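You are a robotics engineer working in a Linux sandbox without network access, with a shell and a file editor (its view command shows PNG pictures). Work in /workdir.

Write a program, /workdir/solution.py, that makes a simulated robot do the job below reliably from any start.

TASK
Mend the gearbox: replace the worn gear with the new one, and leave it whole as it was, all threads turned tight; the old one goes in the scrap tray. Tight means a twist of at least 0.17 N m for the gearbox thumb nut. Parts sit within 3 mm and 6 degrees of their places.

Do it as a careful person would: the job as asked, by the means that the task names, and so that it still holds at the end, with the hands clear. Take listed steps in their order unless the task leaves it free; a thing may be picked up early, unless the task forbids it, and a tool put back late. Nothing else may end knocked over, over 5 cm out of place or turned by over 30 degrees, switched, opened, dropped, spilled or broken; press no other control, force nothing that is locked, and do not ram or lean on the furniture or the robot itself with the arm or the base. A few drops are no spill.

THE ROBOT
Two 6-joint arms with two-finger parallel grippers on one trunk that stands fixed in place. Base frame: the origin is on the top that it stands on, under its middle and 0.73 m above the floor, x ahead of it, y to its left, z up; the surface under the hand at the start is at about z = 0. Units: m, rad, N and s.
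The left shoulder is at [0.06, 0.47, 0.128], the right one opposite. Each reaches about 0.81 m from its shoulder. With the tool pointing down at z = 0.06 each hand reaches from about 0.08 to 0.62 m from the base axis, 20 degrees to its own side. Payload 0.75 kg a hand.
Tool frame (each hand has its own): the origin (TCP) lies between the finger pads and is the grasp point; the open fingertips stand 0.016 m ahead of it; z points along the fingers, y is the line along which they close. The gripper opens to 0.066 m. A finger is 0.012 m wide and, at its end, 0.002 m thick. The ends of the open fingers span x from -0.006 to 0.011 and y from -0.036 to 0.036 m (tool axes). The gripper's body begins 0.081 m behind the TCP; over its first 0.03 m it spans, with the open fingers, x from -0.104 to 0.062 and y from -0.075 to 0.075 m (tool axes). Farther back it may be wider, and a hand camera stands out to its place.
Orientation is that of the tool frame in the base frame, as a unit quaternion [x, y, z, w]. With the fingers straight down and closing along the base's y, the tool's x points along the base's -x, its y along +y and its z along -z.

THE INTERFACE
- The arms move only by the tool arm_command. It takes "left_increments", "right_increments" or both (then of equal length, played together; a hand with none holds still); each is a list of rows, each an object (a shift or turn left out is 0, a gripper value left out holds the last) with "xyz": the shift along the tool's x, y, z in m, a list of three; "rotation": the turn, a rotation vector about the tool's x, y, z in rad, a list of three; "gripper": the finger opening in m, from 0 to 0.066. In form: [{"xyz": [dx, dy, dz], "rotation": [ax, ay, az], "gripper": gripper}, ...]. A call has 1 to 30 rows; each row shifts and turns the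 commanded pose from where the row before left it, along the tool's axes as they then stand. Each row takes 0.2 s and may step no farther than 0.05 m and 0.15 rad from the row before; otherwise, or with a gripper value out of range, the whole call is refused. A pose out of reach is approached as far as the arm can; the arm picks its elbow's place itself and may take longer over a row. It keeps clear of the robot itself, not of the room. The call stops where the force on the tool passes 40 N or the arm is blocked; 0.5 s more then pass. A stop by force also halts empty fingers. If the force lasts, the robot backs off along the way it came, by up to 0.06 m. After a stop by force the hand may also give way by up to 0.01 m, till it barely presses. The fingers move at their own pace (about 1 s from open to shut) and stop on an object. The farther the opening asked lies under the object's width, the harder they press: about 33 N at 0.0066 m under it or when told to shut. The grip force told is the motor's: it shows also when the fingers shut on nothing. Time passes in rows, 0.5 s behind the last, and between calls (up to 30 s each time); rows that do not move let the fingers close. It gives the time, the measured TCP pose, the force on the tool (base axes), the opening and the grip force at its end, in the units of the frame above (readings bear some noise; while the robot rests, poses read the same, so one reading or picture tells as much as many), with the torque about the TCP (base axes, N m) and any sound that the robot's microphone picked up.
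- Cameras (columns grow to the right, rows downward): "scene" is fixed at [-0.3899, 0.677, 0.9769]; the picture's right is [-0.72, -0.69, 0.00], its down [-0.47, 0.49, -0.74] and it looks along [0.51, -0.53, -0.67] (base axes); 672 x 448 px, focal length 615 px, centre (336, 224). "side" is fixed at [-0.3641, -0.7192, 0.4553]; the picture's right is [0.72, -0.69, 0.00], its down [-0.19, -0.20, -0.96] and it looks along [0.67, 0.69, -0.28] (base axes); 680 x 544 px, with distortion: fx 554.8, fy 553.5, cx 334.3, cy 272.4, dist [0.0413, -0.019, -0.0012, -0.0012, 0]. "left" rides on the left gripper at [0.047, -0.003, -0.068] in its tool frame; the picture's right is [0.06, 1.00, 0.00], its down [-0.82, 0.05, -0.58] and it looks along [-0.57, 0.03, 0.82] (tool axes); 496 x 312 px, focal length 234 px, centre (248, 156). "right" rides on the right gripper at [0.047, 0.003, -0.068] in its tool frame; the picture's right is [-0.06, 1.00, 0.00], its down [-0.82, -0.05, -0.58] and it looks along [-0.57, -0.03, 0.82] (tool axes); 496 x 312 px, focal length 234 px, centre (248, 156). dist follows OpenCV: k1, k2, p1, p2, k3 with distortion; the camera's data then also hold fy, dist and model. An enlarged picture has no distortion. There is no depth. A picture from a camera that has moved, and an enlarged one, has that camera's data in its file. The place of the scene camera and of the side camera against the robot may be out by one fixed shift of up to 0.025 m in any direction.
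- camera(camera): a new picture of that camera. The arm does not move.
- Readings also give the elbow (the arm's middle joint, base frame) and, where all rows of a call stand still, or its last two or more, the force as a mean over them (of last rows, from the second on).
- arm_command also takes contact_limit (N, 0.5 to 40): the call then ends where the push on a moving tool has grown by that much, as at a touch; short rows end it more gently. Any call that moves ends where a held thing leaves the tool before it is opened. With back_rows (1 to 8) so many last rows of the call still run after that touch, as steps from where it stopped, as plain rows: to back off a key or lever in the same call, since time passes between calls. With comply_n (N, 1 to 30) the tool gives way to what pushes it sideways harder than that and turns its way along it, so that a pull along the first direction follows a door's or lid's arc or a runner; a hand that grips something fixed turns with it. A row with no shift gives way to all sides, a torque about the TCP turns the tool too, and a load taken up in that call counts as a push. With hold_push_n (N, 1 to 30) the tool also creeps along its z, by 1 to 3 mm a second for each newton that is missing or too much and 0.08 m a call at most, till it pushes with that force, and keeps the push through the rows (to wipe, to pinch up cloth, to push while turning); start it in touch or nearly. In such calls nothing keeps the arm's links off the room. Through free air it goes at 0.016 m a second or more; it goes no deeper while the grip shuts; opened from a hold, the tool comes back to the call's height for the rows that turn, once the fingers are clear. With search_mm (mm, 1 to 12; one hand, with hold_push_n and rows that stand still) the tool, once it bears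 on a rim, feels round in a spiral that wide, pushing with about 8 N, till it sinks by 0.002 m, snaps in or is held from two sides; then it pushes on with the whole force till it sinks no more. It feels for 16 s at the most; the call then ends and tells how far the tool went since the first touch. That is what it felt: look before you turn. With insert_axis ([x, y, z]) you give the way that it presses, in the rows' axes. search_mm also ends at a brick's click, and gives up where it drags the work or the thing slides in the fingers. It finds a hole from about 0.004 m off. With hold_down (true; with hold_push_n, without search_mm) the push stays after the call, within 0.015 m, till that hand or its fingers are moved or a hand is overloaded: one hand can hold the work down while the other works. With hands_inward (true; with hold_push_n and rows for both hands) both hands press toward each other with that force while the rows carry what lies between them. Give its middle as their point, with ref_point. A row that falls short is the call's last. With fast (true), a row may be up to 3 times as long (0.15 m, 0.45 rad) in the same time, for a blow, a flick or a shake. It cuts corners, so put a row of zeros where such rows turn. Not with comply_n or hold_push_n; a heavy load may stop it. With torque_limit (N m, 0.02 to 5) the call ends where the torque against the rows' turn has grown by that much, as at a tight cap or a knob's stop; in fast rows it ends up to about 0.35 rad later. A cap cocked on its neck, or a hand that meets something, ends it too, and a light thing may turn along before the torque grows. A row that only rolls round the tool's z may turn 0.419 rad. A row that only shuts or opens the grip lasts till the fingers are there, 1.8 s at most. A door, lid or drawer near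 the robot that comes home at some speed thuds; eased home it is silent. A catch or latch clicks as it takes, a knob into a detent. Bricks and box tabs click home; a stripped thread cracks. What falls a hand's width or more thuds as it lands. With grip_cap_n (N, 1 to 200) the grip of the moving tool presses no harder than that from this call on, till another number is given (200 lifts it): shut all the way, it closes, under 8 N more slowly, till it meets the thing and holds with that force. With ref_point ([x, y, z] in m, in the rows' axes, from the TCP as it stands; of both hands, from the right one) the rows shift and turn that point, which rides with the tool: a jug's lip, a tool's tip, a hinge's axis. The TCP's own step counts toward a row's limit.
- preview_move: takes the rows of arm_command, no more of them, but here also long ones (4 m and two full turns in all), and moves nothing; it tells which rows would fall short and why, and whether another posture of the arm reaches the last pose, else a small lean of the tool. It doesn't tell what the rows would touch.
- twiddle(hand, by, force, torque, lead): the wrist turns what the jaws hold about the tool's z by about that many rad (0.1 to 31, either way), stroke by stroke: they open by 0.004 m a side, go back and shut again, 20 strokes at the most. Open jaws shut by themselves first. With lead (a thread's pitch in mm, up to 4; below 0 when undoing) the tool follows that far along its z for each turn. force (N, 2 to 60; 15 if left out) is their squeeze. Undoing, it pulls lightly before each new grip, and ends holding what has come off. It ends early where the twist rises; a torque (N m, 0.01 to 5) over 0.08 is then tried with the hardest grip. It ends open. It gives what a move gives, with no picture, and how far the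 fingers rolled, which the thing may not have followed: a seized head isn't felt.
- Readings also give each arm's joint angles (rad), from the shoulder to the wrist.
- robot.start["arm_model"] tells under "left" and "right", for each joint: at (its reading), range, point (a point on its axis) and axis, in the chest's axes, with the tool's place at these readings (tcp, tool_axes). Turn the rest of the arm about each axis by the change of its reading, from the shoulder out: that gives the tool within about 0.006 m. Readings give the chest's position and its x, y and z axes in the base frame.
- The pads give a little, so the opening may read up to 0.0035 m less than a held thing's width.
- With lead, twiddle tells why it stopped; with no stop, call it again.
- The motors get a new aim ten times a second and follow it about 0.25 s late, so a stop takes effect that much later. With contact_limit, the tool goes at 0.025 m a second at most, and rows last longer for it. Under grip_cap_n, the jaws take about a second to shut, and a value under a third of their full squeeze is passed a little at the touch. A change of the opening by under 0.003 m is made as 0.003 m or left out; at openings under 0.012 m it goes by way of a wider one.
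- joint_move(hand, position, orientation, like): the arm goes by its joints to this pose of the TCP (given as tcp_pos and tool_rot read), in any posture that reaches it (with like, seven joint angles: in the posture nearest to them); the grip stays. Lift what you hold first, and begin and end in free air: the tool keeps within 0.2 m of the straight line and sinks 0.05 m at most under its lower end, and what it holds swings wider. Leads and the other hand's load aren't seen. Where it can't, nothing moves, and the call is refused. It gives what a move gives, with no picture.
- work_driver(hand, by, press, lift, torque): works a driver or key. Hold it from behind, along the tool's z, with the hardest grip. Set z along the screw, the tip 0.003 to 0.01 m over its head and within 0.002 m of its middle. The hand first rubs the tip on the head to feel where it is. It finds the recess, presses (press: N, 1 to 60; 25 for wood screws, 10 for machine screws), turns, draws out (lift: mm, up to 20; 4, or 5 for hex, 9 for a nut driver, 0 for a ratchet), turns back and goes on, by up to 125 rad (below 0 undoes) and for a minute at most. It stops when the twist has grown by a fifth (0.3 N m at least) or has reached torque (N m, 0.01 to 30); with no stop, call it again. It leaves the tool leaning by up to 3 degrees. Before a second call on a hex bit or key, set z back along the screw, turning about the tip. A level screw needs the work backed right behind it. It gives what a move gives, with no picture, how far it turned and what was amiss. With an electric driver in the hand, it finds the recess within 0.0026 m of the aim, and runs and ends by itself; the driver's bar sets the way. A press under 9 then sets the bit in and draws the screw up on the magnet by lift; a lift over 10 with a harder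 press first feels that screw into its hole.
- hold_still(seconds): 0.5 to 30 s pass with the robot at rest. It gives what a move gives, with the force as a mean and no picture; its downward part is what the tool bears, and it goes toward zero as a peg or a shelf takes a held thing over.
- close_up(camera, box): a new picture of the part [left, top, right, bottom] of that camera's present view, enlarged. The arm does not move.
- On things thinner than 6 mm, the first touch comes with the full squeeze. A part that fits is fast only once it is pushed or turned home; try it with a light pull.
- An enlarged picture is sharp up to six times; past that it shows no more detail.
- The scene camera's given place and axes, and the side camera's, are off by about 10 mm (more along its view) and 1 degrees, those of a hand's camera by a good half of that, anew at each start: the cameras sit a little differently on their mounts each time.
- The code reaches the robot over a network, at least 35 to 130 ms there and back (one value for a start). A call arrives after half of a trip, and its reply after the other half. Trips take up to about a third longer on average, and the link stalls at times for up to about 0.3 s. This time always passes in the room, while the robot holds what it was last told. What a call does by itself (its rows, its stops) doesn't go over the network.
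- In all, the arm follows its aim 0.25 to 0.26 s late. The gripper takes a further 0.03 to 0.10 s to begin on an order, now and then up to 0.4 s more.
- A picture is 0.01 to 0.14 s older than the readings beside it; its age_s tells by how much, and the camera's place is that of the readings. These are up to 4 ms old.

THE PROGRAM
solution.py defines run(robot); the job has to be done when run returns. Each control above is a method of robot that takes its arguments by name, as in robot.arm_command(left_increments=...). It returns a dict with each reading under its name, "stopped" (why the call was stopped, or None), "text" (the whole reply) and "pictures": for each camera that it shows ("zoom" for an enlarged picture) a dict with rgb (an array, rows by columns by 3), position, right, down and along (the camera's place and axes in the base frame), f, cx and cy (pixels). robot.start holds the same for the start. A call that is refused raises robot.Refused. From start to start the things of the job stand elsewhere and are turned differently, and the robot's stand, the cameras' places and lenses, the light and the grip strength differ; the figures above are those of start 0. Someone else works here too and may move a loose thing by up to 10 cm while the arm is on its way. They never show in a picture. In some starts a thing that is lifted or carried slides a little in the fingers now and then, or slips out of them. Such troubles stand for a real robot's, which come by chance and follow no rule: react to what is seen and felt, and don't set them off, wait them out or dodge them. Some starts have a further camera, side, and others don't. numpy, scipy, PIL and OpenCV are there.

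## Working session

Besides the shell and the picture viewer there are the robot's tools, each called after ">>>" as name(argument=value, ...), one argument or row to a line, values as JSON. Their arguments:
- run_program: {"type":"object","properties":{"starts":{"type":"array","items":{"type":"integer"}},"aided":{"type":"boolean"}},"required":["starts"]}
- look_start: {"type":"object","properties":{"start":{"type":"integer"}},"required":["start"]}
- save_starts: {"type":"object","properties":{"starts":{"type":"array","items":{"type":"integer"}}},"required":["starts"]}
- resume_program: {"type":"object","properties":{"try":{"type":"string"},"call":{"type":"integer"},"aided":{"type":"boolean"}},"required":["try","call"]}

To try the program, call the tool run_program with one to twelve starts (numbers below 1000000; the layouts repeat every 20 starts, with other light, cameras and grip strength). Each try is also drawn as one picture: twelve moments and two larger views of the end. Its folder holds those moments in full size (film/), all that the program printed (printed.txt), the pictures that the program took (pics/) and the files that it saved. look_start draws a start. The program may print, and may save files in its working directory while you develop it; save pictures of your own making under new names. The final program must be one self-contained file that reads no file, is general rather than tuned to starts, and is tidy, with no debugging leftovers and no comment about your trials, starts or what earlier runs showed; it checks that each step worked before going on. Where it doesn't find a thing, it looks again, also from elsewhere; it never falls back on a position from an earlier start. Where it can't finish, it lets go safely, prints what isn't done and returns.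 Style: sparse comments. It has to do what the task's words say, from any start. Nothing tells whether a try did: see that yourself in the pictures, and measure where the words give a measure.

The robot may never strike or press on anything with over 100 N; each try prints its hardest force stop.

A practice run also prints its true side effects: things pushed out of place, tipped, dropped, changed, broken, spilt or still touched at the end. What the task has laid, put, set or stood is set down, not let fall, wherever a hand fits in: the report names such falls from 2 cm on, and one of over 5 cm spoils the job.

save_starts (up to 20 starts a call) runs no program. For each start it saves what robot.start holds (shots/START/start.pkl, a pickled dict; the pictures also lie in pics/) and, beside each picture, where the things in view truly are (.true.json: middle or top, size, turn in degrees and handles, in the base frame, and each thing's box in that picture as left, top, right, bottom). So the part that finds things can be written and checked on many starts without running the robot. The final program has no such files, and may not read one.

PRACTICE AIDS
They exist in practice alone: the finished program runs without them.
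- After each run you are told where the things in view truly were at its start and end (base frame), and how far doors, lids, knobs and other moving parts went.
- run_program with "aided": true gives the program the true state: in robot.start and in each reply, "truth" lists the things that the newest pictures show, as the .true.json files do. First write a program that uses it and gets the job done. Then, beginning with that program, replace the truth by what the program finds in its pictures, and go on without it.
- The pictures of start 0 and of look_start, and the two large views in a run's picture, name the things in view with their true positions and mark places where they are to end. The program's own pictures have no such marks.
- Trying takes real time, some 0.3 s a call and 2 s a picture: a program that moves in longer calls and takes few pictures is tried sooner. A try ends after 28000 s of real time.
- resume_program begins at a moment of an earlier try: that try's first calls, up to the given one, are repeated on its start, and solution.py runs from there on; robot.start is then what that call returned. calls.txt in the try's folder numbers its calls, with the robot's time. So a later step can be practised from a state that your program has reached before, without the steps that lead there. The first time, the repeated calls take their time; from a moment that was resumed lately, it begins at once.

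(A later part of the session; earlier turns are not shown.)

```bash
cd /workdir; python3 dev/summ.py 026 | grep -v TIGHTENED | cut -c1-140; sed -n '/STEP 3/,$p' runs/026_start130/log.txt | grep -v -E "settle|went" | head -50 | cut -c1-210
```

```text
## 026_start125 0 35 136 245 265 287 322 374 410 443 571
   6 ENTER new gear 36.4 [-0.3 3. 6.2]
   6 HOLD new gear [ 1.5 -0.1 0.3] 4.3
## 026_start127 0 45 162 260 281 305 333 377 412 443 582
   1 PULL 1.3 height 6.43 seen 6.39 [0.5 5.4 0.3]
## 026_start128 0 37 151 258 280 303 335 373 407 432 574
## 026_start130 0 39 143 248 282
   3  STOP 270.2 stopped in row 5 (left hand): the held thing left the tool; the commanded pose is now the measured one
   3 TROUBLE 270.2 stopped in row 5 (left hand): the held thing left the tool
   4 TROUBLE 287.2 the gearbox is not where it was
   4 TROUBLE 404.5 the gearbox is not where it was
   4 TROUBLE 521.6 the gearbox is not where it was
   4 TROUBLE 638.2 the gearbox is not where it was
   4 TROUBLE 753.5 the gearbox is not where it was
   4 TROUBLE 870.3 the gearbox is not where it was
   4 TROUBLE 1025.2 the gearbox is not where it was
## 026_start131 0 40 136 236 258 283 310 344 379 407 535
## 026_start132 0 39 139 233 254 297 334 387 420 457 605
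   4  STOP 267.9 stopped in row 8 (right hand): the held thing left the tool; the commanded pose is now the measured one
   4 TROUBLE 267.9 stopped in row 8 (right hand): the held thing left the tool
   6 ENTER new gear 36.4 [-1.3 -3.2 1.1]
   6 ENTER new gear 31.2 [1.3 2.7 2.6]
   7 SEAT middle gear [-0.4 2. 0.1] 0.6 [0.9 1.9 0.7]
## 026_start135 0 34 143 249 273 293 325 394 436 465 597
   7 HOLD middle gear [0.8 0.1 2. ] 0.4
## 026_start136 0 35 135 241 263 286 318 359 392 423 554
## 026_start139 0 41 145 243 270 297 326 434 476 507 636
   6 TROUBLE 365.4 the new gear is not where it was
   6 ENTER new gear 34.1 [-0.4 0. 3. ]
   6 HOLD new gear [ 3.1 -0. 0.1] 7.9
   7 HOLD middle gear [-0.3 -0.1 3.9] 1.1
   10 ENTER thumb nut 6.7 [-2.2 -3.8 1.1]
## 026_start140 0 34 137 236 264 289 316 382 415 445 569
   3 LAY bridge 261.6 [0.34 0.122 0.009] short 2.7 [-0.2 1.4 -0.2]
   6 HOLD new gear [0.6 0.1 1.6] 0.6
## 026_start142 0 39 140 234 255 277 301 338 368 394 527
## 026_start143 0 37 147 250 270 292 325 364 393 421 563
=== STEP 3 take off the bridge call 124 clock 248.2 real 509
 look 127 l 257.2 0.74 205 surprise [-0.3 -0.9 -0.1 -0.1 -0.7  0.5] at [  0.1  17.8 132.3] G [320.8  32.3   0.6] m [ 1.1  0.1  0.3 -0.2]
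 look 129 l 259.8 0.71 188 surprise [ 0.  -0.  -0.5 -0.2  0.2 -0.1] at [-1.2 17.6 91.7] G [321.   32.7   0.4] m [ 1.1  0.2  0.4 -0.2]
GRIP bridge 265.5 0.0273 [-0.4 -0.1 -1.3 -9.7  6.3  3.1]
    STOP 270.2 stopped in row 5 (left hand): the held thing left the tool; the commanded pose is now the measured one
TROUBLE 270.2 stopped in row 5 (left hand): the held thing left the tool
candidates bridge [([0.497, 0.033], 0.88), ([0.176, -0.088], 0.87), ([0.498, -0.037], 0.84)]
 look 141 l 279.1 0.37 101 surprise [ 2.4  1.3 -0.7  0.9  1.8  0.2] at [ 97.8  77.6 178.2] G [321.1  32.6   0.4] m [ 1.1  0.2  0.3 -0.2]
candidates bridge [([0.372, 0.017], 0.72), ([0.295, -0.081], 0.7), ([0.372, -0.011], 0.61)]
 look 143 l 282.4 0.37 146 surprise [-5.8 -3.1 -4.6  0.2 -3.1  0.8] at [-14.7 122.7 179.6] G [321.8  32.2   0.2] m [ 1.2  0.2  0.4 -0.2]
candidates bridge [([0.463, 0.269], 0.81), ([0.484, 0.269], 0.78), ([0.442, 0.269], 0.75)]
 see  143_bridge l 282.4 0.37 84 col 0.88 moved [ 2.7 10.9 26.6  4.9 -0.  -1.8] at [471.  278.1 -17.4] tilt 5.0 [([0.326, 0.035, 0.077], 0)]
=== STEP 4 take off the middle gear call 143 clock 282.4 real 563
 look 145 l 287.2 0.35 105 surprise [-0.2  1.4  3.4 -0.1  0.1 -0.3] at [ -0.   -0.8 122.7] G [321.8  32.6  -0.1] m [ 1.2  0.2  0.4 -0.2]
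TROUBLE 287.2 the gearbox is not where it was
scene gearbox [0.294 0.025] 0.28751144415979496
hand gearbox [0.322  0.0352] 0.3153034279099124
hand gearbox [0.3165 0.0355] 0.2810085324838934
hand gearbox [ 0.5247 -0.0437] 0.18909173049768332
hand gearbox None 0
hand gearbox [0.3245 0.038 ] 0.2922792336831827
hand gearbox [0.3158 0.0376] 0.2611043563387127
hand gearbox None 0
hand gearbox None 0
hand gearbox [ 0.451  -0.0484] 0.1018739491623118
hand gearbox None 0
hand gearbox [0.3182 0.0384] 0.32134570775467725
hand gearbox [0.3085 0.0311] 0.2843474725999072
hand gearbox [0.3189 0.0383] 0.44660575125237745
 look 190 r 393.8 0.44 156 surprise [ 2.2 10.3 -1.6 -1.   1.   0.5] at [  89.4 -323.2  180.7] G [318.9  38.3   0.1] m [1.2 0.  0.2 0.1]
 look 193 l 404.5 0.35 104 surprise [-1.3 -0.8  3.5 -0.3  0.2 -0.5] at [ -1.4   0.3 119.4] G [320.2  31.3  -0.2] m [ 1.2  0.2  0.4 -0.2]
TROUBLE 404.5 the gearbox is not where it was
scene gearbox [0.294 0.023] 0.2914643609136481
hand gearbox [0.321  0.0343] 0.35206174867838935
hand gearbox [0.3167 0.0367] 0.26827488143990635
hand gearbox [ 0.5879 -0.0251] 0.22968638733369393
hand gearbox None 0
hand gearbox [0.3171 0.0239] 0.3044394521118803
hand gearbox [0.3165 0.0377] 0.2745509491915084
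hand gearbox None 0
hand gearbox None 0
hand gearbox None 0
hand gearbox None 0
hand gearbox [0.3194 0.0367] 0.2743687418767117
hand gearbox [0.3083 0.0328] 0.28826386232077567
hand gearbox [0.3205 0.0283] 0.43633905818052793
 look 238 r 510.9 0.41 172 surprise [ 2.9 -5.3 -4.8  1.1  0.4  0.2] at [  84.7 -313.3  182.1] G [320.5  28.3   0.2] m [1.2 0.  0.2 0.1]
 look 241 l 521.6 0.34 102 surprise [-1.9  2.   3.2 -0.3  0.1 -0.3] at [ -3.5   1.2 121.3] G [319.7  32.8  -0.2] m [ 1.2  0.2  0.4 -0.2]
TROUBLE 521.6 the gearbox is not where it was
scene gearbox [0.298  0.0425] 0.2569222195282682
```

```bash
cd /workdir; ls; wc -l dev/*.py; cat dev/job.py
```

```text
dev
pics
runs
shots
solution.py
start0
view
     9 dev/a1.py
    28 dev/ana.py
   338 dev/arm.py
   217 dev/arm_v1.py
    31 dev/build.py
    52 dev/cogfit.py
    50 dev/devlog.py
    15 dev/dv.py
    23 dev/fcheck.py
    71 dev/fing.py
    22 dev/fric.py
    27 dev/fstat.py
    18 dev/ftest.py
    24 dev/ftest2.py
    69 dev/gb.py
    27 dev/harness.py
    23 dev/jd.py
   668 dev/job.py
    74 dev/job0.py
   107 dev/kit.py
    69 dev/lib0.py
    67 dev/mock.py
    14 dev/mos.py
    20 dev/moves.py
    24 dev/nutfit.py
    22 dev/nuttest.py
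    16 dev/off.py
    12 dev/shapes0.py
    11 dev/slips.py
    22 dev/summ.py
    16 dev/t2.py
    20 dev/t3.py
    11 dev/t4.py
    14 dev/t_find.py
     9 dev/tab.py
   422 dev/vis.py
  2662 total
from kit import *
from arm import *
from devlog import note, show, checkpoint
#<
REACH = 0.548
CLEAR = 0.112
GAP = 0.015
WRIST = 2.9
TWIST = 0.17
TURNS = np.array([0, 30, -30, 60, -60, 90, -90, 120, -120]) * DEG
NUDGES = np.array([(0, 0), (0, 0), (0, 1), (0, -1), (1, 0), (-1, 0)]) * 1.1 * MM


def room(things, points):
    """How far each set of points stays from the things."""
    return np.min([t.distance(points).min(-1) for t in things], 0)


def levelled(T, height):
    """A thing that seems to lean only a little lies flat."""
    if tilt(T) > 3.5 * DEG:
        return T
    return raised(pose(apply(T, UP * height), align(T[:3, 2], UP) @ T[:3, :3]), -height)


class Job:
    def __init__(self, robot):
        self.robot = robot
        self.arms = [Arm(robot, "left"), Arm(robot, "right")]
        self.survey, self.case_lost = Survey(self.arms), True
        self.nuts, self.bridge, self.middle, self.tray = [nut(STUD), nut(-STUD)], bridge(), middle_gear(), scrap_tray()
        self.worn, self.new = first_gear("worn gear", "brown"), first_gear("new gear", "white")
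        self.new.mounted, self.new.lost, self.tray.lost = False, True, True
        self.parts = self.nuts + [self.bridge, self.middle, self.worn, self.new, self.tray]
        self.arm, self.held, self.hold = self.arms[0], None, None
        self.kept_free = {}

    # Where things are

    def where(self, part):
        if part is self.held:
            return self.arm.here() @ self.hold
        return self.seat(part, part.height) if part.mounted else part.pose

    def seat(self, part, height=0.0):
        return raised(self.survey.case @ part.seat, height)

    def gearbox(self):
        back = np.eye(4) if self.survey.case is None else inv(self.survey.case)
        shape = CASE + [OUTPUT_GEAR]
        for part in self.parts:
            if part.mounted:
                shape.append(Placed(raised(part.seat, part.height), part.solids, part is self.bridge))
            elif not part.lost:
                shape.append(Placed(back @ self.where(part), part.solids, False))
        return shape

    def obstacles(self, *but):
        loose = [Placed(self.where(p), p.solids) for p in self.parts if p not in but and not p.lost]
        return POLE + [Placed(self.survey.case, BULK)] + loose

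    def distance(self, arm, T):
        return apart(T[..., :3, 3], arm.shoulder)

    def arm_for(self, *places):
        """The arm that reaches all these places, else the one nearest to the first."""
        best = min(self.arms, key=lambda arm: max(self.distance(arm, T) for T in places))
        if all(self.distance(best, T) < REACH for T in places):
            return best
        return min(self.arms, key=lambda arm: self.distance(arm, places[0]))

    def heading(self, arm):
        """Along the gearbox, away from the arm's shoulder."""
        along = self.survey.case[:3, 1] * np.sign(self.survey.case[:3, 1] @ (self.survey.case[:3, 3] - arm.shoulder))
        return np.arctan2(along[1], along[0])

    def hand_on(self, arm, part, T, turn_by=0.0):
        if part.round:
            return pose(apply(T, UP * part.grip), align(UP, T[:3, 2]) @ downward(self.heading(arm) + turn_by))
        along = T[:3, :3] @ self.survey.case[:3, :3].T @ downward(self.heading(arm))
        return pose(apply(T, UP * part.grip), along) @ pose((0.018, 0, 0))

    def ease(self, part, hand):
        """The room that the hand has at a part, or its slack in reach if that is less; enough counts as no more."""
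        in_tray = not self.tray.lost and apart(hand[:3, 3], self.tray.pose[:3, 3]) < 0.035
        things = self.obstacles(part, self.tray) if in_tray else self.obstacles(part)
        slack = self.arm.slack(hand @ pose((0, 0, -0.045)))
        return min(room(things, apply(hand, hand_points(part.width + GAP))), slack, 6 * MM)

    def grasp(self, part):
        """Straight from above, unless the hand has to turn for room or to lean for reach."""
        T = self.where(part)
        if part.mounted:
            return self.hand_on(self.arm, part, T)
        hands = [self.hand_on(self.arm, part, T, a) @ pose((0, 0, 0.0145)) @ pose(R=turn([0, lean * DEG, 0]))
                 @ pose((0, 0, -0.0145 - abs(lean) * 0.1 * MM)) for lean in (0, -12, 12, -24, 24) for a in TURNS]
        return max(hands, key=lambda hand: self.ease(part, hand))

    def carrying(self, T, heading=None):
        """The hand's pose that brings the held part to T."""
        if self.held.round:
            R = downward(self.heading(self.arm) if heading is None else heading) @ self.hold[:3, :3]
            T = pose(T[:3, 3], align(R[:, 2], T[:3, 2]) @ R)
        return T @ inv(self.hold)

    def free_spot(self, part, arms):
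        """A place on the board, or else on the table beside it, with room for the part and these arms' fingers."""
        rim = strokes(level(part.rim, 0.008), level(np.roll(part.rim, -1, 0), 0.008), 0.01)[:, :3]
        grid = scatter(UP * BOARD, 0.33, 0.01)[:, :3, 3]
        foot = (grid[:, None] + rim)[..., :2]
        on_board = ((foot > BOARD_SPAN[0] + 0.005) & (foot < BOARD_SPAN[1] - 0.005)).all((1, 2))
        beside = (foot < BOARD_SPAN[0] - 0.02).all(1).any(1) & (foot < BOARD_SPAN[1]).all((1, 2))
        grid[beside, 2] = 0
        grid = grid[on_board | beside]
        T = pose(R=self.survey.case[:3, :3])
        places = apply(self.survey.case, grid)
        things = self.obstacles(part) + [Placed(K, p.solids) for p, K in self.kept_free.items() if p is not part]
        spare = np.minimum(room(things, apply(T, rim) + places[:, None]) - 0.018, places[:, 0] - 0.11)
        for arm in arms:
            hand = self.hand_on(arm, part, T)
            away = apart(hand[:3, 3] + places, arm.shoulder)
            spare = np.minimum(spare, room(things, apply(hand, hand_points(part.width + GAP)) + places[:, None]) - 0.008)
            spare = np.minimum(spare, 3 * np.minimum(REACH - 0.008 - away, away - 0.25))
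        if spare.max() < -0.004:
            raise Trouble("there is no room for the %s" % part.name)
        merit = np.clip(spare, 0, 0.012) + 10 * np.minimum(spare, 0) + 0.7 * grid[:, 2]
        return pose(places[np.argmax(merit - 0.03 * apart(places, self.where(part)[:3, 3]))], T[:3, :3])

    # Looking

    def look(self):
        """Sees the gearbox, which corrects its place and the hand's."""
        arm = self.arm
        view = arm.picture()
        prior, cov = self.survey.expect(arm)
        fit = locate(view, self.gearbox(), prior, 2 * cov + spread(.5, .5, .5, .2, .2, .2), arm.cover())
        show(self, "look", view, fit, prior)
        if fit.share > 0.35 and fit.hits > 15:
            self.survey.learn(arm, fit.X, 4 * fit.cov)
        elif fit.count > 45:
            self.case_lost = True
            raise Trouble("the gearbox is not where it was")
        return view

    def cover(self, part):
        """Tells which points of the camera's frame the fingers, the gearbox or the other parts hide."""
        back, fingers = inv(self.arm.eye()), self.arm.cover()
        if part is self.held or part.mounted:
            return fingers
        things = [Placed(back @ self.survey.case, CASE, False)]
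        things += [Placed(back @ self.where(p), p.solids, False) for p in self.parts if p not in (part, self.tray) and not p.lost]
        return lambda P: np.any([fingers(P)] + [t.hides(P, np.zeros(3), 0) for t in things], 0)

    def see(self, part, guess, cov, view=None):
        """The part's pose near a guess, or None if it isn't there."""
        arm = self.arm
        X = inv(arm.eye()) @ guess
        middle = apply(X, UP * part.top / 2)
        zoom = (1500 + 50 * part.teeth) * middle[2] / arm.lens.f if part.teeth else 1
        if zoom > 1.4:
            view = arm.close_up(middle, zoom)
        elif view is None:
            view = arm.picture()
        twists = (0,)
        if part.teeth:
            twists = np.arange(-1, 2) / 3 * 2 * np.pi / part.teeth
            cov = cov + spread(0, 0, 0, 0, 0, 150 / part.teeth)
        fit = locate(view, part.exact, X, cov, self.cover(part), part.rough, twists)
        colour = colouring(view, fit.X[None], part.colours[:1])[0] / part.colours[0][2]
        show(self, "see", view, fit, X, part, colour)
        facing = -fit.X[:3, 2] @ fit.X[:3, 3] / np.linalg.norm(fit.X[:3, 3])
        enough = 0.22 if part is self.held or part.mounted else 0.3
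        good = fit.share > enough and fit.hits > 10 and colour > 0.2 and facing > 0.35
        return arm.eye() @ fit.X if good else None

    def measure(self, view=None):
        """Sees how the held part sits in the fingers."""
        pads = pose((0, 0, 0.008))
        for cov in (spread(1.5, .4, 1.5, .7, 3, .7), spread(4, .5, 4, 1.5, 10, 3)):
            T = self.see(self.held, self.where(self.held), moved(cov, inv(pads) @ self.hold), view)
            if T is not None:
                self.hold = inv(self.arm.here()) @ T
                return
        note("UNMEASURED", self.held.name)

    def lookouts(self, hints):
        """Leads a hand from one point of view to the next: over the hints first, then over the whole work top."""
        top = [np.array([x, y, 0]) for x in (0.2, 0.38) for y in (-0.36, -0.18, 0, 0.18, 0.36)]
        top.sort(key=lambda p: apart(p, hints[0] if hints else (0.3, 0)))
        for turn_by in (0, 1.1, -1.1):
            for target in hints + top:
                arm = self.arm if self.held else min(self.arms, key=lambda a: apart(target, a.shoulder))
                outward = (target - arm.shoulder)[:2]
                heading = np.arctan2(outward[1], outward[0]) + turn_by
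                place = outward - 0.11 * np.array([np.cos(heading), np.sin(heading)])
                place *= np.clip(np.linalg.norm(place), 0.22, 0.52) / np.linalg.norm(place)
                place = np.clip(place + arm.shoulder[:2], (0.17, -0.45), (0.45, 0.45))
                self.use(arm)
                self.travel(arm.within_reach(pose(np.r_[place, 0.18], downward(heading))), None if self.held else 0.066)
                if arm.sureness < 0.8 and not self.held:
                    arm.see_fingers()
                yield arm.picture() if self.case_lost else self.look()

    def overview(self):
        return View(self.robot.camera(camera="scene")["pictures"]["scene"])

    def find_gearbox(self):
< truncated lines 277-405 >
...     self.arm.grip(part.width + GAP)
        self.held = None

    def lay(self, T):
        """Sets the held part down at T and sees that it lies there."""
        arm, part = self.arm, self.held
        heading = max(self.heading(arm) + TURNS, key=lambda a: self.ease(part, self.carrying(T, a)))
        self.travel(self.carrying(raised(T, 0.02), heading))
        self.measure()
        arm.move(self.carrying(raised(T, -0.003), heading), pace=0.008, free=False)
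        self.measure()
        short = apply(self.where(part), level(part.rim, 0))[:, 2].max() - T[2, 3]
        note("LAY", part.name, arm.clock, np.round(T[:3, 3], 3), "short", round(short * 1e3, 1), arm.force)
        if short > 0.006:
            self.kept_free[Part("something", part.solids, [])] = T
            raise Trouble("something is in the way of the %s" % part.name)
        self.let_go()
        self.kept_free.pop(part, None)
        arm.move(raised(arm.here(), 0.035), pace=0.02)
        self.observe(part, 2)

    def pick_up_for(self, part, goal):
        """Gets the part into a hand that reaches the goal, by way of the board if need be."""
        for _ in range(4):
            if self.held is None:
                if part.lost:
                    self.hunt(part)
                self.use(self.arm_for(self.where(part), goal))
                self.fetch(part)
            if self.distance(self.arm, goal) < REACH or self.arm is self.arm_for(goal):
                return
            self.lay(self.free_spot(part, self.arms))
        raise Trouble("no hand reaches the place of the %s" % part.name)

    # Fitting

    def line_up(self, nudge=(0, 0), wrist=None):
        """Holds the part right over its shaft or stud; returns the hand's pose as a function of the part's height."""
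        arm, part, heading = self.arm, self.held, None

        def at(height):
            return self.carrying(self.seat(part, height) @ pose((*nudge, 0)), heading)

        self.travel(at(part.rise + 0.02))
        self.measure(self.look())
        slid = miss(inv(self.hand_on(arm, part, self.seat(part))) @ self.seat(part), self.hold)
        lean = np.arccos(np.clip(-self.hold[2, 2], -1, 1))
        note("HOLD", part.name, np.round(slid[:3] * 1e3, 1), round(lean / DEG, 1))
        if np.linalg.norm(slid[:2]) > (4 if wrist is None else 1.6) * MM or abs(slid[2]) > 4 * MM or lean > 8 * DEG:
            self.lay(self.free_spot(part, [arm]))
            raise Trouble("the %s slid in the fingers" % part.name)
        if wrist is not None:
            arm.roll_to(wrist)
            heading = arm.heading()
        arm.move(at(part.rise + 0.005), pace=0.008)
        for _ in range(2):
            self.measure(self.look())
            off = miss(self.where(part), at(part.rise + 0.005) @ self.hold)
            arm.settle(at(part.rise + 0.005), self.hold[:3, 3], height=2 * MM, lean=(0.8 if part.round else 0.3) * DEG)
            if np.linalg.norm(off[:2]) < 2.5 * MM:
                break
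        return at

    def height_of(self, part):
        return self.where(part)[2, 3] - self.seat(part)[2, 3]

    def fit(self, part):
        """Slides a gear or the bridge down to its seat."""
        for nudge in NUDGES:
            self.pick_up_for(part, self.seat(part))
            arm, at = self.arm, self.line_up(nudge)
            arm.move(at(part.rise - 0.007), pace=0.003, free=False)
            note("ENTER", part.name, round(self.height_of(part) * 1e3, 1), arm.force)
            if self.height_of(part) < part.rise - 0.003:
                arm.move(at(-0.0025), pace=0.006, free=False)
                self.survey.stir(0.7 * MM, 0.4 * DEG)
                self.measure(self.look())
                off = gap(self.seat(part), self.where(part))
                note("SEAT", part.name, np.round(off[:3] * 1e3, 1), round(tilt(self.where(part)) / DEG, 1), arm.force)
                if np.linalg.norm(off[:2]) < 2.5 * MM and off[2] < 2 * MM and tilt(self.where(part)) < 2.5 * DEG:
                    self.let_go()
                    part.mounted = True
                    arm.move(raised(arm.here(), 0.03), pace=0.015)
                    return
            arm.move(raised(arm.here(), part.rise + 0.012 - self.height_of(part)), pace=0.008, free=False)
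            self.survey.stir(1 * MM, 0.5 * DEG)
        raise Trouble("the %s does not go on" % part.name)

    # The thumb nuts

    def nut_height(self, nut, guess, doubt=1.5):
        T = self.see(nut, self.seat(nut, guess), spread(.4, .4, doubt, .3, .3, .1), self.look())
        return None if T is None else T[2, 3] - self.seat(nut)[2, 3]

    def embrace(self, nut, wrist, check):
        """Brings the open fingers round a nut on its stud, with the wrist wound up."""
        arm, opening = self.arm, nut.width + 0.01

        def over(by):
            return pose(apply(self.where(nut), UP * (nut.grip + by)), downward(arm.heading()))

        if np.linalg.norm(miss(arm.here(), over(0))[:3]) < 0.008:
            arm.roll_to(wrist, opening)
        else:
            self.travel(raised(self.grasp(nut), 0.026), opening)
            self.look()
            for angle in (wrist,) if arm.rolled else (-0.4 * wrist, wrist):
                arm.roll_to(angle)
                self.look()
            arm.rolled = check = True
            arm.settle(over(0.024), side=1.2 * MM, height=3 * MM, lean=1 * DEG)
            arm.move(over(0), pace=0.008)
        if check:
            seen = self.nut_height(nut, nut.height)
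            note("NUT", round(nut.height * 1e3, 2), "seen", seen and round(seen * 1e3, 2))
            if seen is None:
                raise Trouble("the thumb nut can't be seen")
            if abs(seen - nut.height) > 1.5 * MM:
                nut.height = float(np.clip(seen, 0, THREAD))
        arm.settle(over(0), (0, 0, 0.008), side=0.6 * MM, height=1.8 * MM, lean=0.7 * DEG)

    def stroke(self, nut, wrist, **options):
        arm, before = self.arm, self.arm.q[5]
        whole = arm.roll_to(wrist, 0, **options)
        self.survey.stir(0.7 * MM, 0.3 * DEG)
        note("STROKE", arm.clock, whole, arm.width, round(arm.q[5], 3), arm.reply[arm.side + "_moment"])
        if abs(arm.width - nut.width + 0.001) > 0.004:
            raise Trouble("the fingers lost the thumb nut")
        nut.height = float(np.clip(nut.height + (arm.q[5] - before) / (2 * np.pi) * PITCH, 0, THREAD + 0.5 * MM))
        return whole

    def comes_off(self, nut):
        """Pulls lightly, and sees whether the nut comes along."""
        arm, before = self.arm, self.arm.here()
        arm.move(raised(before, 0.004), free=False)
        lifted = arm.here()[2, 3] - before[2, 3]
        seen = self.nut_height(nut, min(nut.height, THREAD) + lifted / 2, 2.5)
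        note("PULL", round(lifted * 1e3, 1), "height", round(nut.height * 1e3, 2), "seen", seen and round(seen * 1e3, 2), arm.force)
        if seen is not None and seen > THREAD + 1.5 * MM:
            nut.height = seen
            return True
        arm.move(before, free=False)
        return False

    def unscrew(self, nut):
        self.use(self.arm_for(self.where(nut)))
        for count in range(12):
            self.embrace(nut, -WRIST, count % 2 == 0)
            self.stroke(nut, WRIST)
            if nut.height > THREAD - 0.3 * MM and self.comes_off(nut):
                self.take_up(nut)
                return
        raise Trouble("the thumb nut does not come off")

    def start_thread(self, nut):
        for nudge in NUDGES:
            self.pick_up_for(nut, self.seat(nut))
            arm, at = self.arm, self.line_up(nudge, WRIST)
            arm.move(at(THREAD - 0.003), pace=0.004, free=False)
            note("ENTER", nut.name, round(self.height_of(nut) * 1e3, 1), arm.force)
            nut.mounted, nut.height, self.held = True, THREAD, None
            self.stroke(nut, -WRIST)
            if not self.comes_off(nut):
                return
            self.take_up(nut)
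        raise Trouble("the thumb nut does not take")

    def inch(self):
        """Turns the wrist clockwise by a small step and tells the twist that it takes."""
        arm = self.arm
        arm.play(arm.roll_rows(-0.05) + [{}])
        note("TIGHT", round(arm.q[5], 3), arm.reply[arm.side + "_moment"][2], arm.width)
        return arm.reply[arm.side + "_moment"][2]

    def tighten(self, nut):
        """Turns on until the twist, less the wrist's own friction, is well over what is asked."""
        self.embrace(nut, 1.2, False)
        friction = np.mean([self.inch() for _ in range(5)][1:])
        self.arm.grip(0)
        width, twists = self.arm.width, []
        for _ in range(32):
            twists.append(self.inch() - friction)
            twist = np.mean(twists[-3:])
            slipping = self.arm.width < width - 0.8 * MM or (len(twists) > 7 and twist < np.mean(twists[-8:-5]) + 0.02)
            if len(twists) > 2 and twist > TWIST * (1.2 if slipping else 1.5):
                note("TIGHTENED", "friction %.2f twist %.2f" % (friction, twist), len(twists), slipping, self.arm.reply[self.arm.side + "_finger_force"])
                return True
            if self.arm.width < width - 1.2 * MM:
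                break
        return False

    def screw_on(self, nut):
        if nut.lost:
            self.hunt(nut)
        if nut.mounted:
            self.use(self.arm_for(self.where(nut)))
        else:
            self.start_thread(nut)
        for count in range(12):
            self.embrace(nut, WRIST, count % 2 == 0)
            near = nut.height < 1.5 * MM
            whole = self.stroke(nut, -WRIST, pace=0.2 if near else 0.41, torque_limit=0.06 if near else 0.12)
            if count in (2, 6) and nut.height > THREAD - 1.8 * MM and self.comes_off(nut):
                self.take_up(nut)
                break
            if not whole and nut.height < 1.5 * MM and self.tighten(nut):
                self.survey.stir(1 * MM, 2 * DEG)
                self.arm.grip(nut.width + 0.01)
                nut.height = 0.0
                seen = self.nut_height(nut, 0)
                note("NUT home", seen)
                if seen is not None and seen < 1.5 * MM:
                    self.arm.move(raised(self.arm.here(), 0.03), pace=0.015)
                    return
        raise Trouble("the thumb nut does not get tight")

    # The job

    def survey_bench(self):
        for part in (self.tray, self.new):
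            if part.lost:
                self.hunt(part)
        for part, goal in ((self.new, self.seat(self.new)), (self.worn, self.tray.pose)):
            if self.distance(self.arm_for(self.where(part), goal), goal) > REACH - 0.005:
                self.kept_free[part] = self.free_spot(part, self.arms)
                break
        for part in (self.bridge, self.middle):
            self.kept_free[part] = self.free_spot(part, [self.arm_for(self.seat(part))])

    def set_aside(self, part):
        if part.lost:
            self.hunt(part)
        if part.mounted and part in self.nuts:
            self.unscrew(part)
        elif part.mounted or (self.held is None and self.where(part)[2, 3] > 0.025):
            self.pick_up_for(part, self.where(part))
        if self.held is part:
            self.lay(self.free_spot(part, [self.arm]))

    def tray_floor(self):
        return pose(self.tray.pose[:3, 3] * [1, 1, 0] + UP * (BOARD + 0.004))

    def scrap(self, part):
        for _ in range(3):
            if self.tray.lost:
                self.hunt(self.tray)
            self.pick_up_for(part, self.tray.pose)
            self.travel(self.carrying(raised(self.tray_floor(), 0.11)))
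            self.measure(self.look())
            self.observe(self.tray, 5)
            self.lay(self.tray_floor())
            self.arm.move(raised(self.arm.here(), 0.06), width=0.066)
            self.observe(self.tray, 5)
            off = gap(self.tray.pose, part.pose)
            note("SCRAP", np.round(off[:3] * 1e3, 1))
            if abs(off[0]) < 0.031 and abs(off[1]) < 0.019 and tilt(part.pose) < 10 * DEG:
                return
        raise Trouble("the %s is not in the tray" % part.name)

    def recover(self):
        """Gets the hand back to where a step can begin again."""
        arm, part = self.arm, self.held
        if part is not None:
            arm.grip(0)
            if arm.width < part.width / 2:
                part.pose, part.lost, self.held = self.where(part), True, None
        if self.held is None:
            arm.grip(min(max(arm.width, 0.02) + GAP, 0.066))
        rise = CLEAR + 0.03 - arm.here()[2, 3]
        if rise > 0:
            arm.move(arm.within_reach(raised(arm.here(), rise)), pace=0.012, free=False)

    def steps(self):
        yield "find the tray and the new gear", self.survey_bench, ()
        for part in self.nuts + [self.bridge, self.middle]:
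            yield "take off the " + part.name, self.set_aside, (part,)
        yield "lay the worn gear in the scrap tray", self.scrap, (self.worn,)
        for part in (self.new, self.middle, self.bridge):
            yield "fit the " + part.name, self.fit, (part,)
        for part in self.nuts:
            yield "screw the thumb nut on tight", self.screw_on, (part,)

    def attempt(self, action, arguments):
        for count in range(7):
            try:
                if count:
                    self.recover()
                for arm in self.arms:
                    if not arm.sureness:
                        arm.see_fingers()
                if self.case_lost:
                    self.find_gearbox()
                return action(*arguments)
            except Trouble as trouble:
                print("Trying again:", trouble)
                note("TROUBLE", self.arm.clock, trouble)
        raise LookupError("it went wrong too often")

    def withdraw(self):
        """Sets down what is held and takes both hands away."""
        for _ in range(3):
            try:
                if self.held is not None:
                    self.recover()
                if self.held is not None:
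                    self.lay(self.free_spot(self.held, [self.arm]))
                if self.arm.width < 0.03:
                    self.arm.grip(0.04)
                for arm in sorted(self.arms, key=lambda a: a is not self.arm):
                    if not arm.parked:
                        self.park(arm)
                return
            except Trouble:
                pass

    def work(self):
        steps = list(self.steps())
        for done, (name, action, arguments) in enumerate(steps):
            checkpoint(self, done, name)
            try:
                self.attempt(action, arguments)
            except Exception as reason:
                note("CRASH", __import__("traceback").format_exc())
                print("Giving up at '%s': %s." % (name, reason))
                print("Not done: %s." % "; ".join(each[0] for each in steps[done:]))
                return
        print("The gearbox is mended.")


def run(robot):
    job = Job(robot)
    job.work()
    job.withdraw()
```

```bash
cd /workdir; sed -n 190,335p dev/job.py
```

```text
        for turn_by in (0, 1.1, -1.1):
            for target in hints + top:
                arm = self.arm if self.held else min(self.arms, key=lambda a: apart(target, a.shoulder))
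                outward = (target - arm.shoulder)[:2]
                heading = np.arctan2(outward[1], outward[0]) + turn_by
                place = outward - 0.11 * np.array([np.cos(heading), np.sin(heading)])
                place *= np.clip(np.linalg.norm(place), 0.22, 0.52) / np.linalg.norm(place)
                place = np.clip(place + arm.shoulder[:2], (0.17, -0.45), (0.45, 0.45))
                self.use(arm)
                self.travel(arm.within_reach(pose(np.r_[place, 0.18], downward(heading))), None if self.held else 0.066)
                if arm.sureness < 0.8 and not self.held:
                    arm.see_fingers()
                yield arm.picture() if self.case_lost else self.look()

    def overview(self):
        return View(self.robot.camera(camera="scene")["pictures"]["scene"])

    def find_gearbox(self):
        scene = self.overview()
        T, share = spot_gearbox(scene, scene.told, self.gearbox())
        note("scene gearbox", None if T is None else T[:2, 3], share)
        for view in self.lookouts([T[:3, 3]] if share > 0.3 else []):
            T, share = spot_gearbox(view, self.arm.eye(), self.gearbox(), self.arm.cover())
            note("hand gearbox", None if T is None else T[:2, 3], share)
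            if share > 0.4:
                self.survey.restart(T)
                self.case_lost = False
                self.look()
                return
        raise LookupError("the gearbox is nowhere to be seen")

    def candidates(self, part, view, eye, cover=None):
        pitch, yaws = (2.5 * MM, (0,)) if part.round else (7 * MM, np.arange(-90, 90, 9) * DEG)
        places = scatter(np.array([0.03, 0, BOARD]), 0.4, pitch, yaws)
        places = self.survey.case @ places[(places[:, 0, 3] < 0.19) & (CASE[0].distance(places[:, :3, 3]) > 0.008)]
        at = places[:, :3, 3]
        nearest = np.minimum(*(apart(at, arm.shoulder) for arm in self.arms))
        places = places[(at[:, 0] > 0.04) & (nearest > 0.13) & (nearest < 0.62) & (apart(at, eye[:3, 3]) < 1.3 * eye[2, 3])]
        for other in self.parts:
            if other is not part and other.name == part.name and not other.lost:
                places = places[apart(places[:, :3, 3], self.where(other)[:3, 3]) > 0.02]
        found = sweep(view, eye, places, part.colours, part.solids, 0.7 if part.round else 2, cover, 3)
        note("candidates", part.name, [(np.round(T[:2, 3], 3).tolist(), round(float(s), 2)) for T, s in found])
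        return [T for T, score in found if score > max(0.75, 0.8 * found[0][1])]

    def fell_back(self, part):
        """Sees whether a part that slipped out over its shaft or stud now sits on it."""
        if part.seat is None or part.pose is None or apart(part.pose[:3, 3], self.seat(part)[:3, 3]) > 0.02:
            return False
        self.travel(raised(self.hand_on(self.arm, part, self.seat(part)), part.rise + 0.02), part.width + GAP)
        view = self.look()
        for height in np.arange(0, part.rise + 0.003, 0.005):
            T = self.see(part, self.seat(part, height), spread(.7, .7, 2.5, 2, 2, .5), view)
            if T is not None and apart(T[:3, 3], self.seat(part)[:3, 3]) < 3 * MM:
                part.mounted, part.lost, part.height = True, False, max(gap(self.seat(part), T)[2], 0.0)
                return True
        return False

    def hunt(self, part):
        """Finds a part that isn't where it was, or hasn't been seen yet."""
        if self.fell_back(part):
            return
        scene = self.overview()
        hints = self.candidates(part, scene, scene.told)
        if part.pose is not None:
            hints = [T for T in hints if apart(T[:3, 3], part.pose[:3, 3]) < 0.15][:1] + [part.pose] + hints
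        for view in self.lookouts([T[:3, 3] for T in hints]):
            eye = self.arm.eye()
            for T in self.candidates(part, view, eye, self.arm.cover()):
                ray = np.r_[apply(inv(T), eye[:3, 3]), 0, 0, 0] * 0.03
                lean = 10 if part.round else 2
                cov = spread(2, 2, 2, lean, lean, 0.1) if part.round else spread(6, 6, 2, 2, 2, 6)
                T = self.see(part, T, cov + np.outer(ray, ray), view)
                if T is not None:
                    part.pose, part.lost = levelled(T, part.top), False
                    return
        raise LookupError("the %s is nowhere to be seen" % part.name)

    def observe(self, part, doubt):
        """Sees a part again where it should be."""
        if part.mounted:
            self.look()
            return
        T = self.see(part, part.pose, spread(doubt, doubt, doubt, 1.5, 1.5, 0.1 if part.round else 2))
        if T is None:
            part.lost = True
            raise Trouble("the %s is not where it was" % part.name)
        part.pose = levelled(T, part.top)

    # Moving

    def travel(self, goal, width=None):
        """Goes to a pose, over the top of everything."""
        arm, here = self.arm, self.arm.here()
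        height = CLEAR + (0.015 if self.held is None else max(0.015, self.hold[2, 3]))
        way = [goal]
        if apart(here[:3, 3], goal[:3, 3]) > 0.012:
            way = [arm.within_reach(raised(T, height - T[2, 3])) for T in (here, goal) if T[2, 3] < height - 0.003] + way
        roll = arm.joints_for(goal, np.r_[arm.q[:5], 0])[5]
        if abs(roll - arm.aim[5]) > 1.5:
            if here[2, 3] < height - 0.003 and len(way) > 1:
                arm.move(way.pop(0))
            arm.roll_to(roll)
        arm.move(*way, width=width)

    def park(self, arm):
        self.arm, side = arm, np.sign(arm.shoulder[1])
        self.travel(pose(arm.shoulder * [1, 1, 0] + [0.29, -0.07 * side, 0.22], downward(-0.8 * side)))
        arm.parked = True

    def use(self, arm):
        for other in self.arms:
            if other is not arm and not other.parked:
                self.park(other)
        self.arm = arm

    def fetch(self, part):
        arm = self.arm
        self.travel(self.grasp(part) @ pose((0, 0, -0.045)), part.width + GAP)
        self.observe(part, 4)
        hand = inv(self.where(part)) @ self.grasp(part)
        above = self.where(part) @ hand @ pose((0, 0, -0.024))
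        if np.linalg.norm(miss(arm.here(), above)[:2]) > 0.005:
            arm.move(above, pace=0.015)
        arm.move(self.where(part) @ hand @ pose((0, 0, -0.006)), pace=0.012)
        before = self.where(part)
        self.observe(part, 1.5)
        goal = shifted(before @ hand, miss(before, self.where(part))[:3]) if part.round else self.where(part) @ hand
        arm.settle(goal, (0, 0, 0.008), side=0.7 * MM, height=1.1 * MM, lean=1.2 * DEG)
        arm.grip(0)
        note("GRIP", part.name, arm.clock, arm.width, np.round(gap(goal, arm.here()) * 1e3, 1))
        if abs(arm.width - part.width + 0.001) > 0.004:
            part.lost = not part.mounted
            raise Trouble("the fingers missed the %s" % part.name)
        self.take_up(part)

    def take_up(self, part):
        arm, rise = self.arm, part.rise + 0.006 - part.height if part.mounted else 0.012
        self.hold, self.held = inv(arm.here()) @ self.where(part), part
        self.hold[1, 3] = 0
        part.mounted, part.height = False, 0.0
        arm.move(raised(arm.here(), rise), pace=0.008, free=False)
        self.survey.stir(0.5 * MM, 0.3 * DEG)

    def let_go(self):
        part, self.held.pose = self.held, self.where(self.held)
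```

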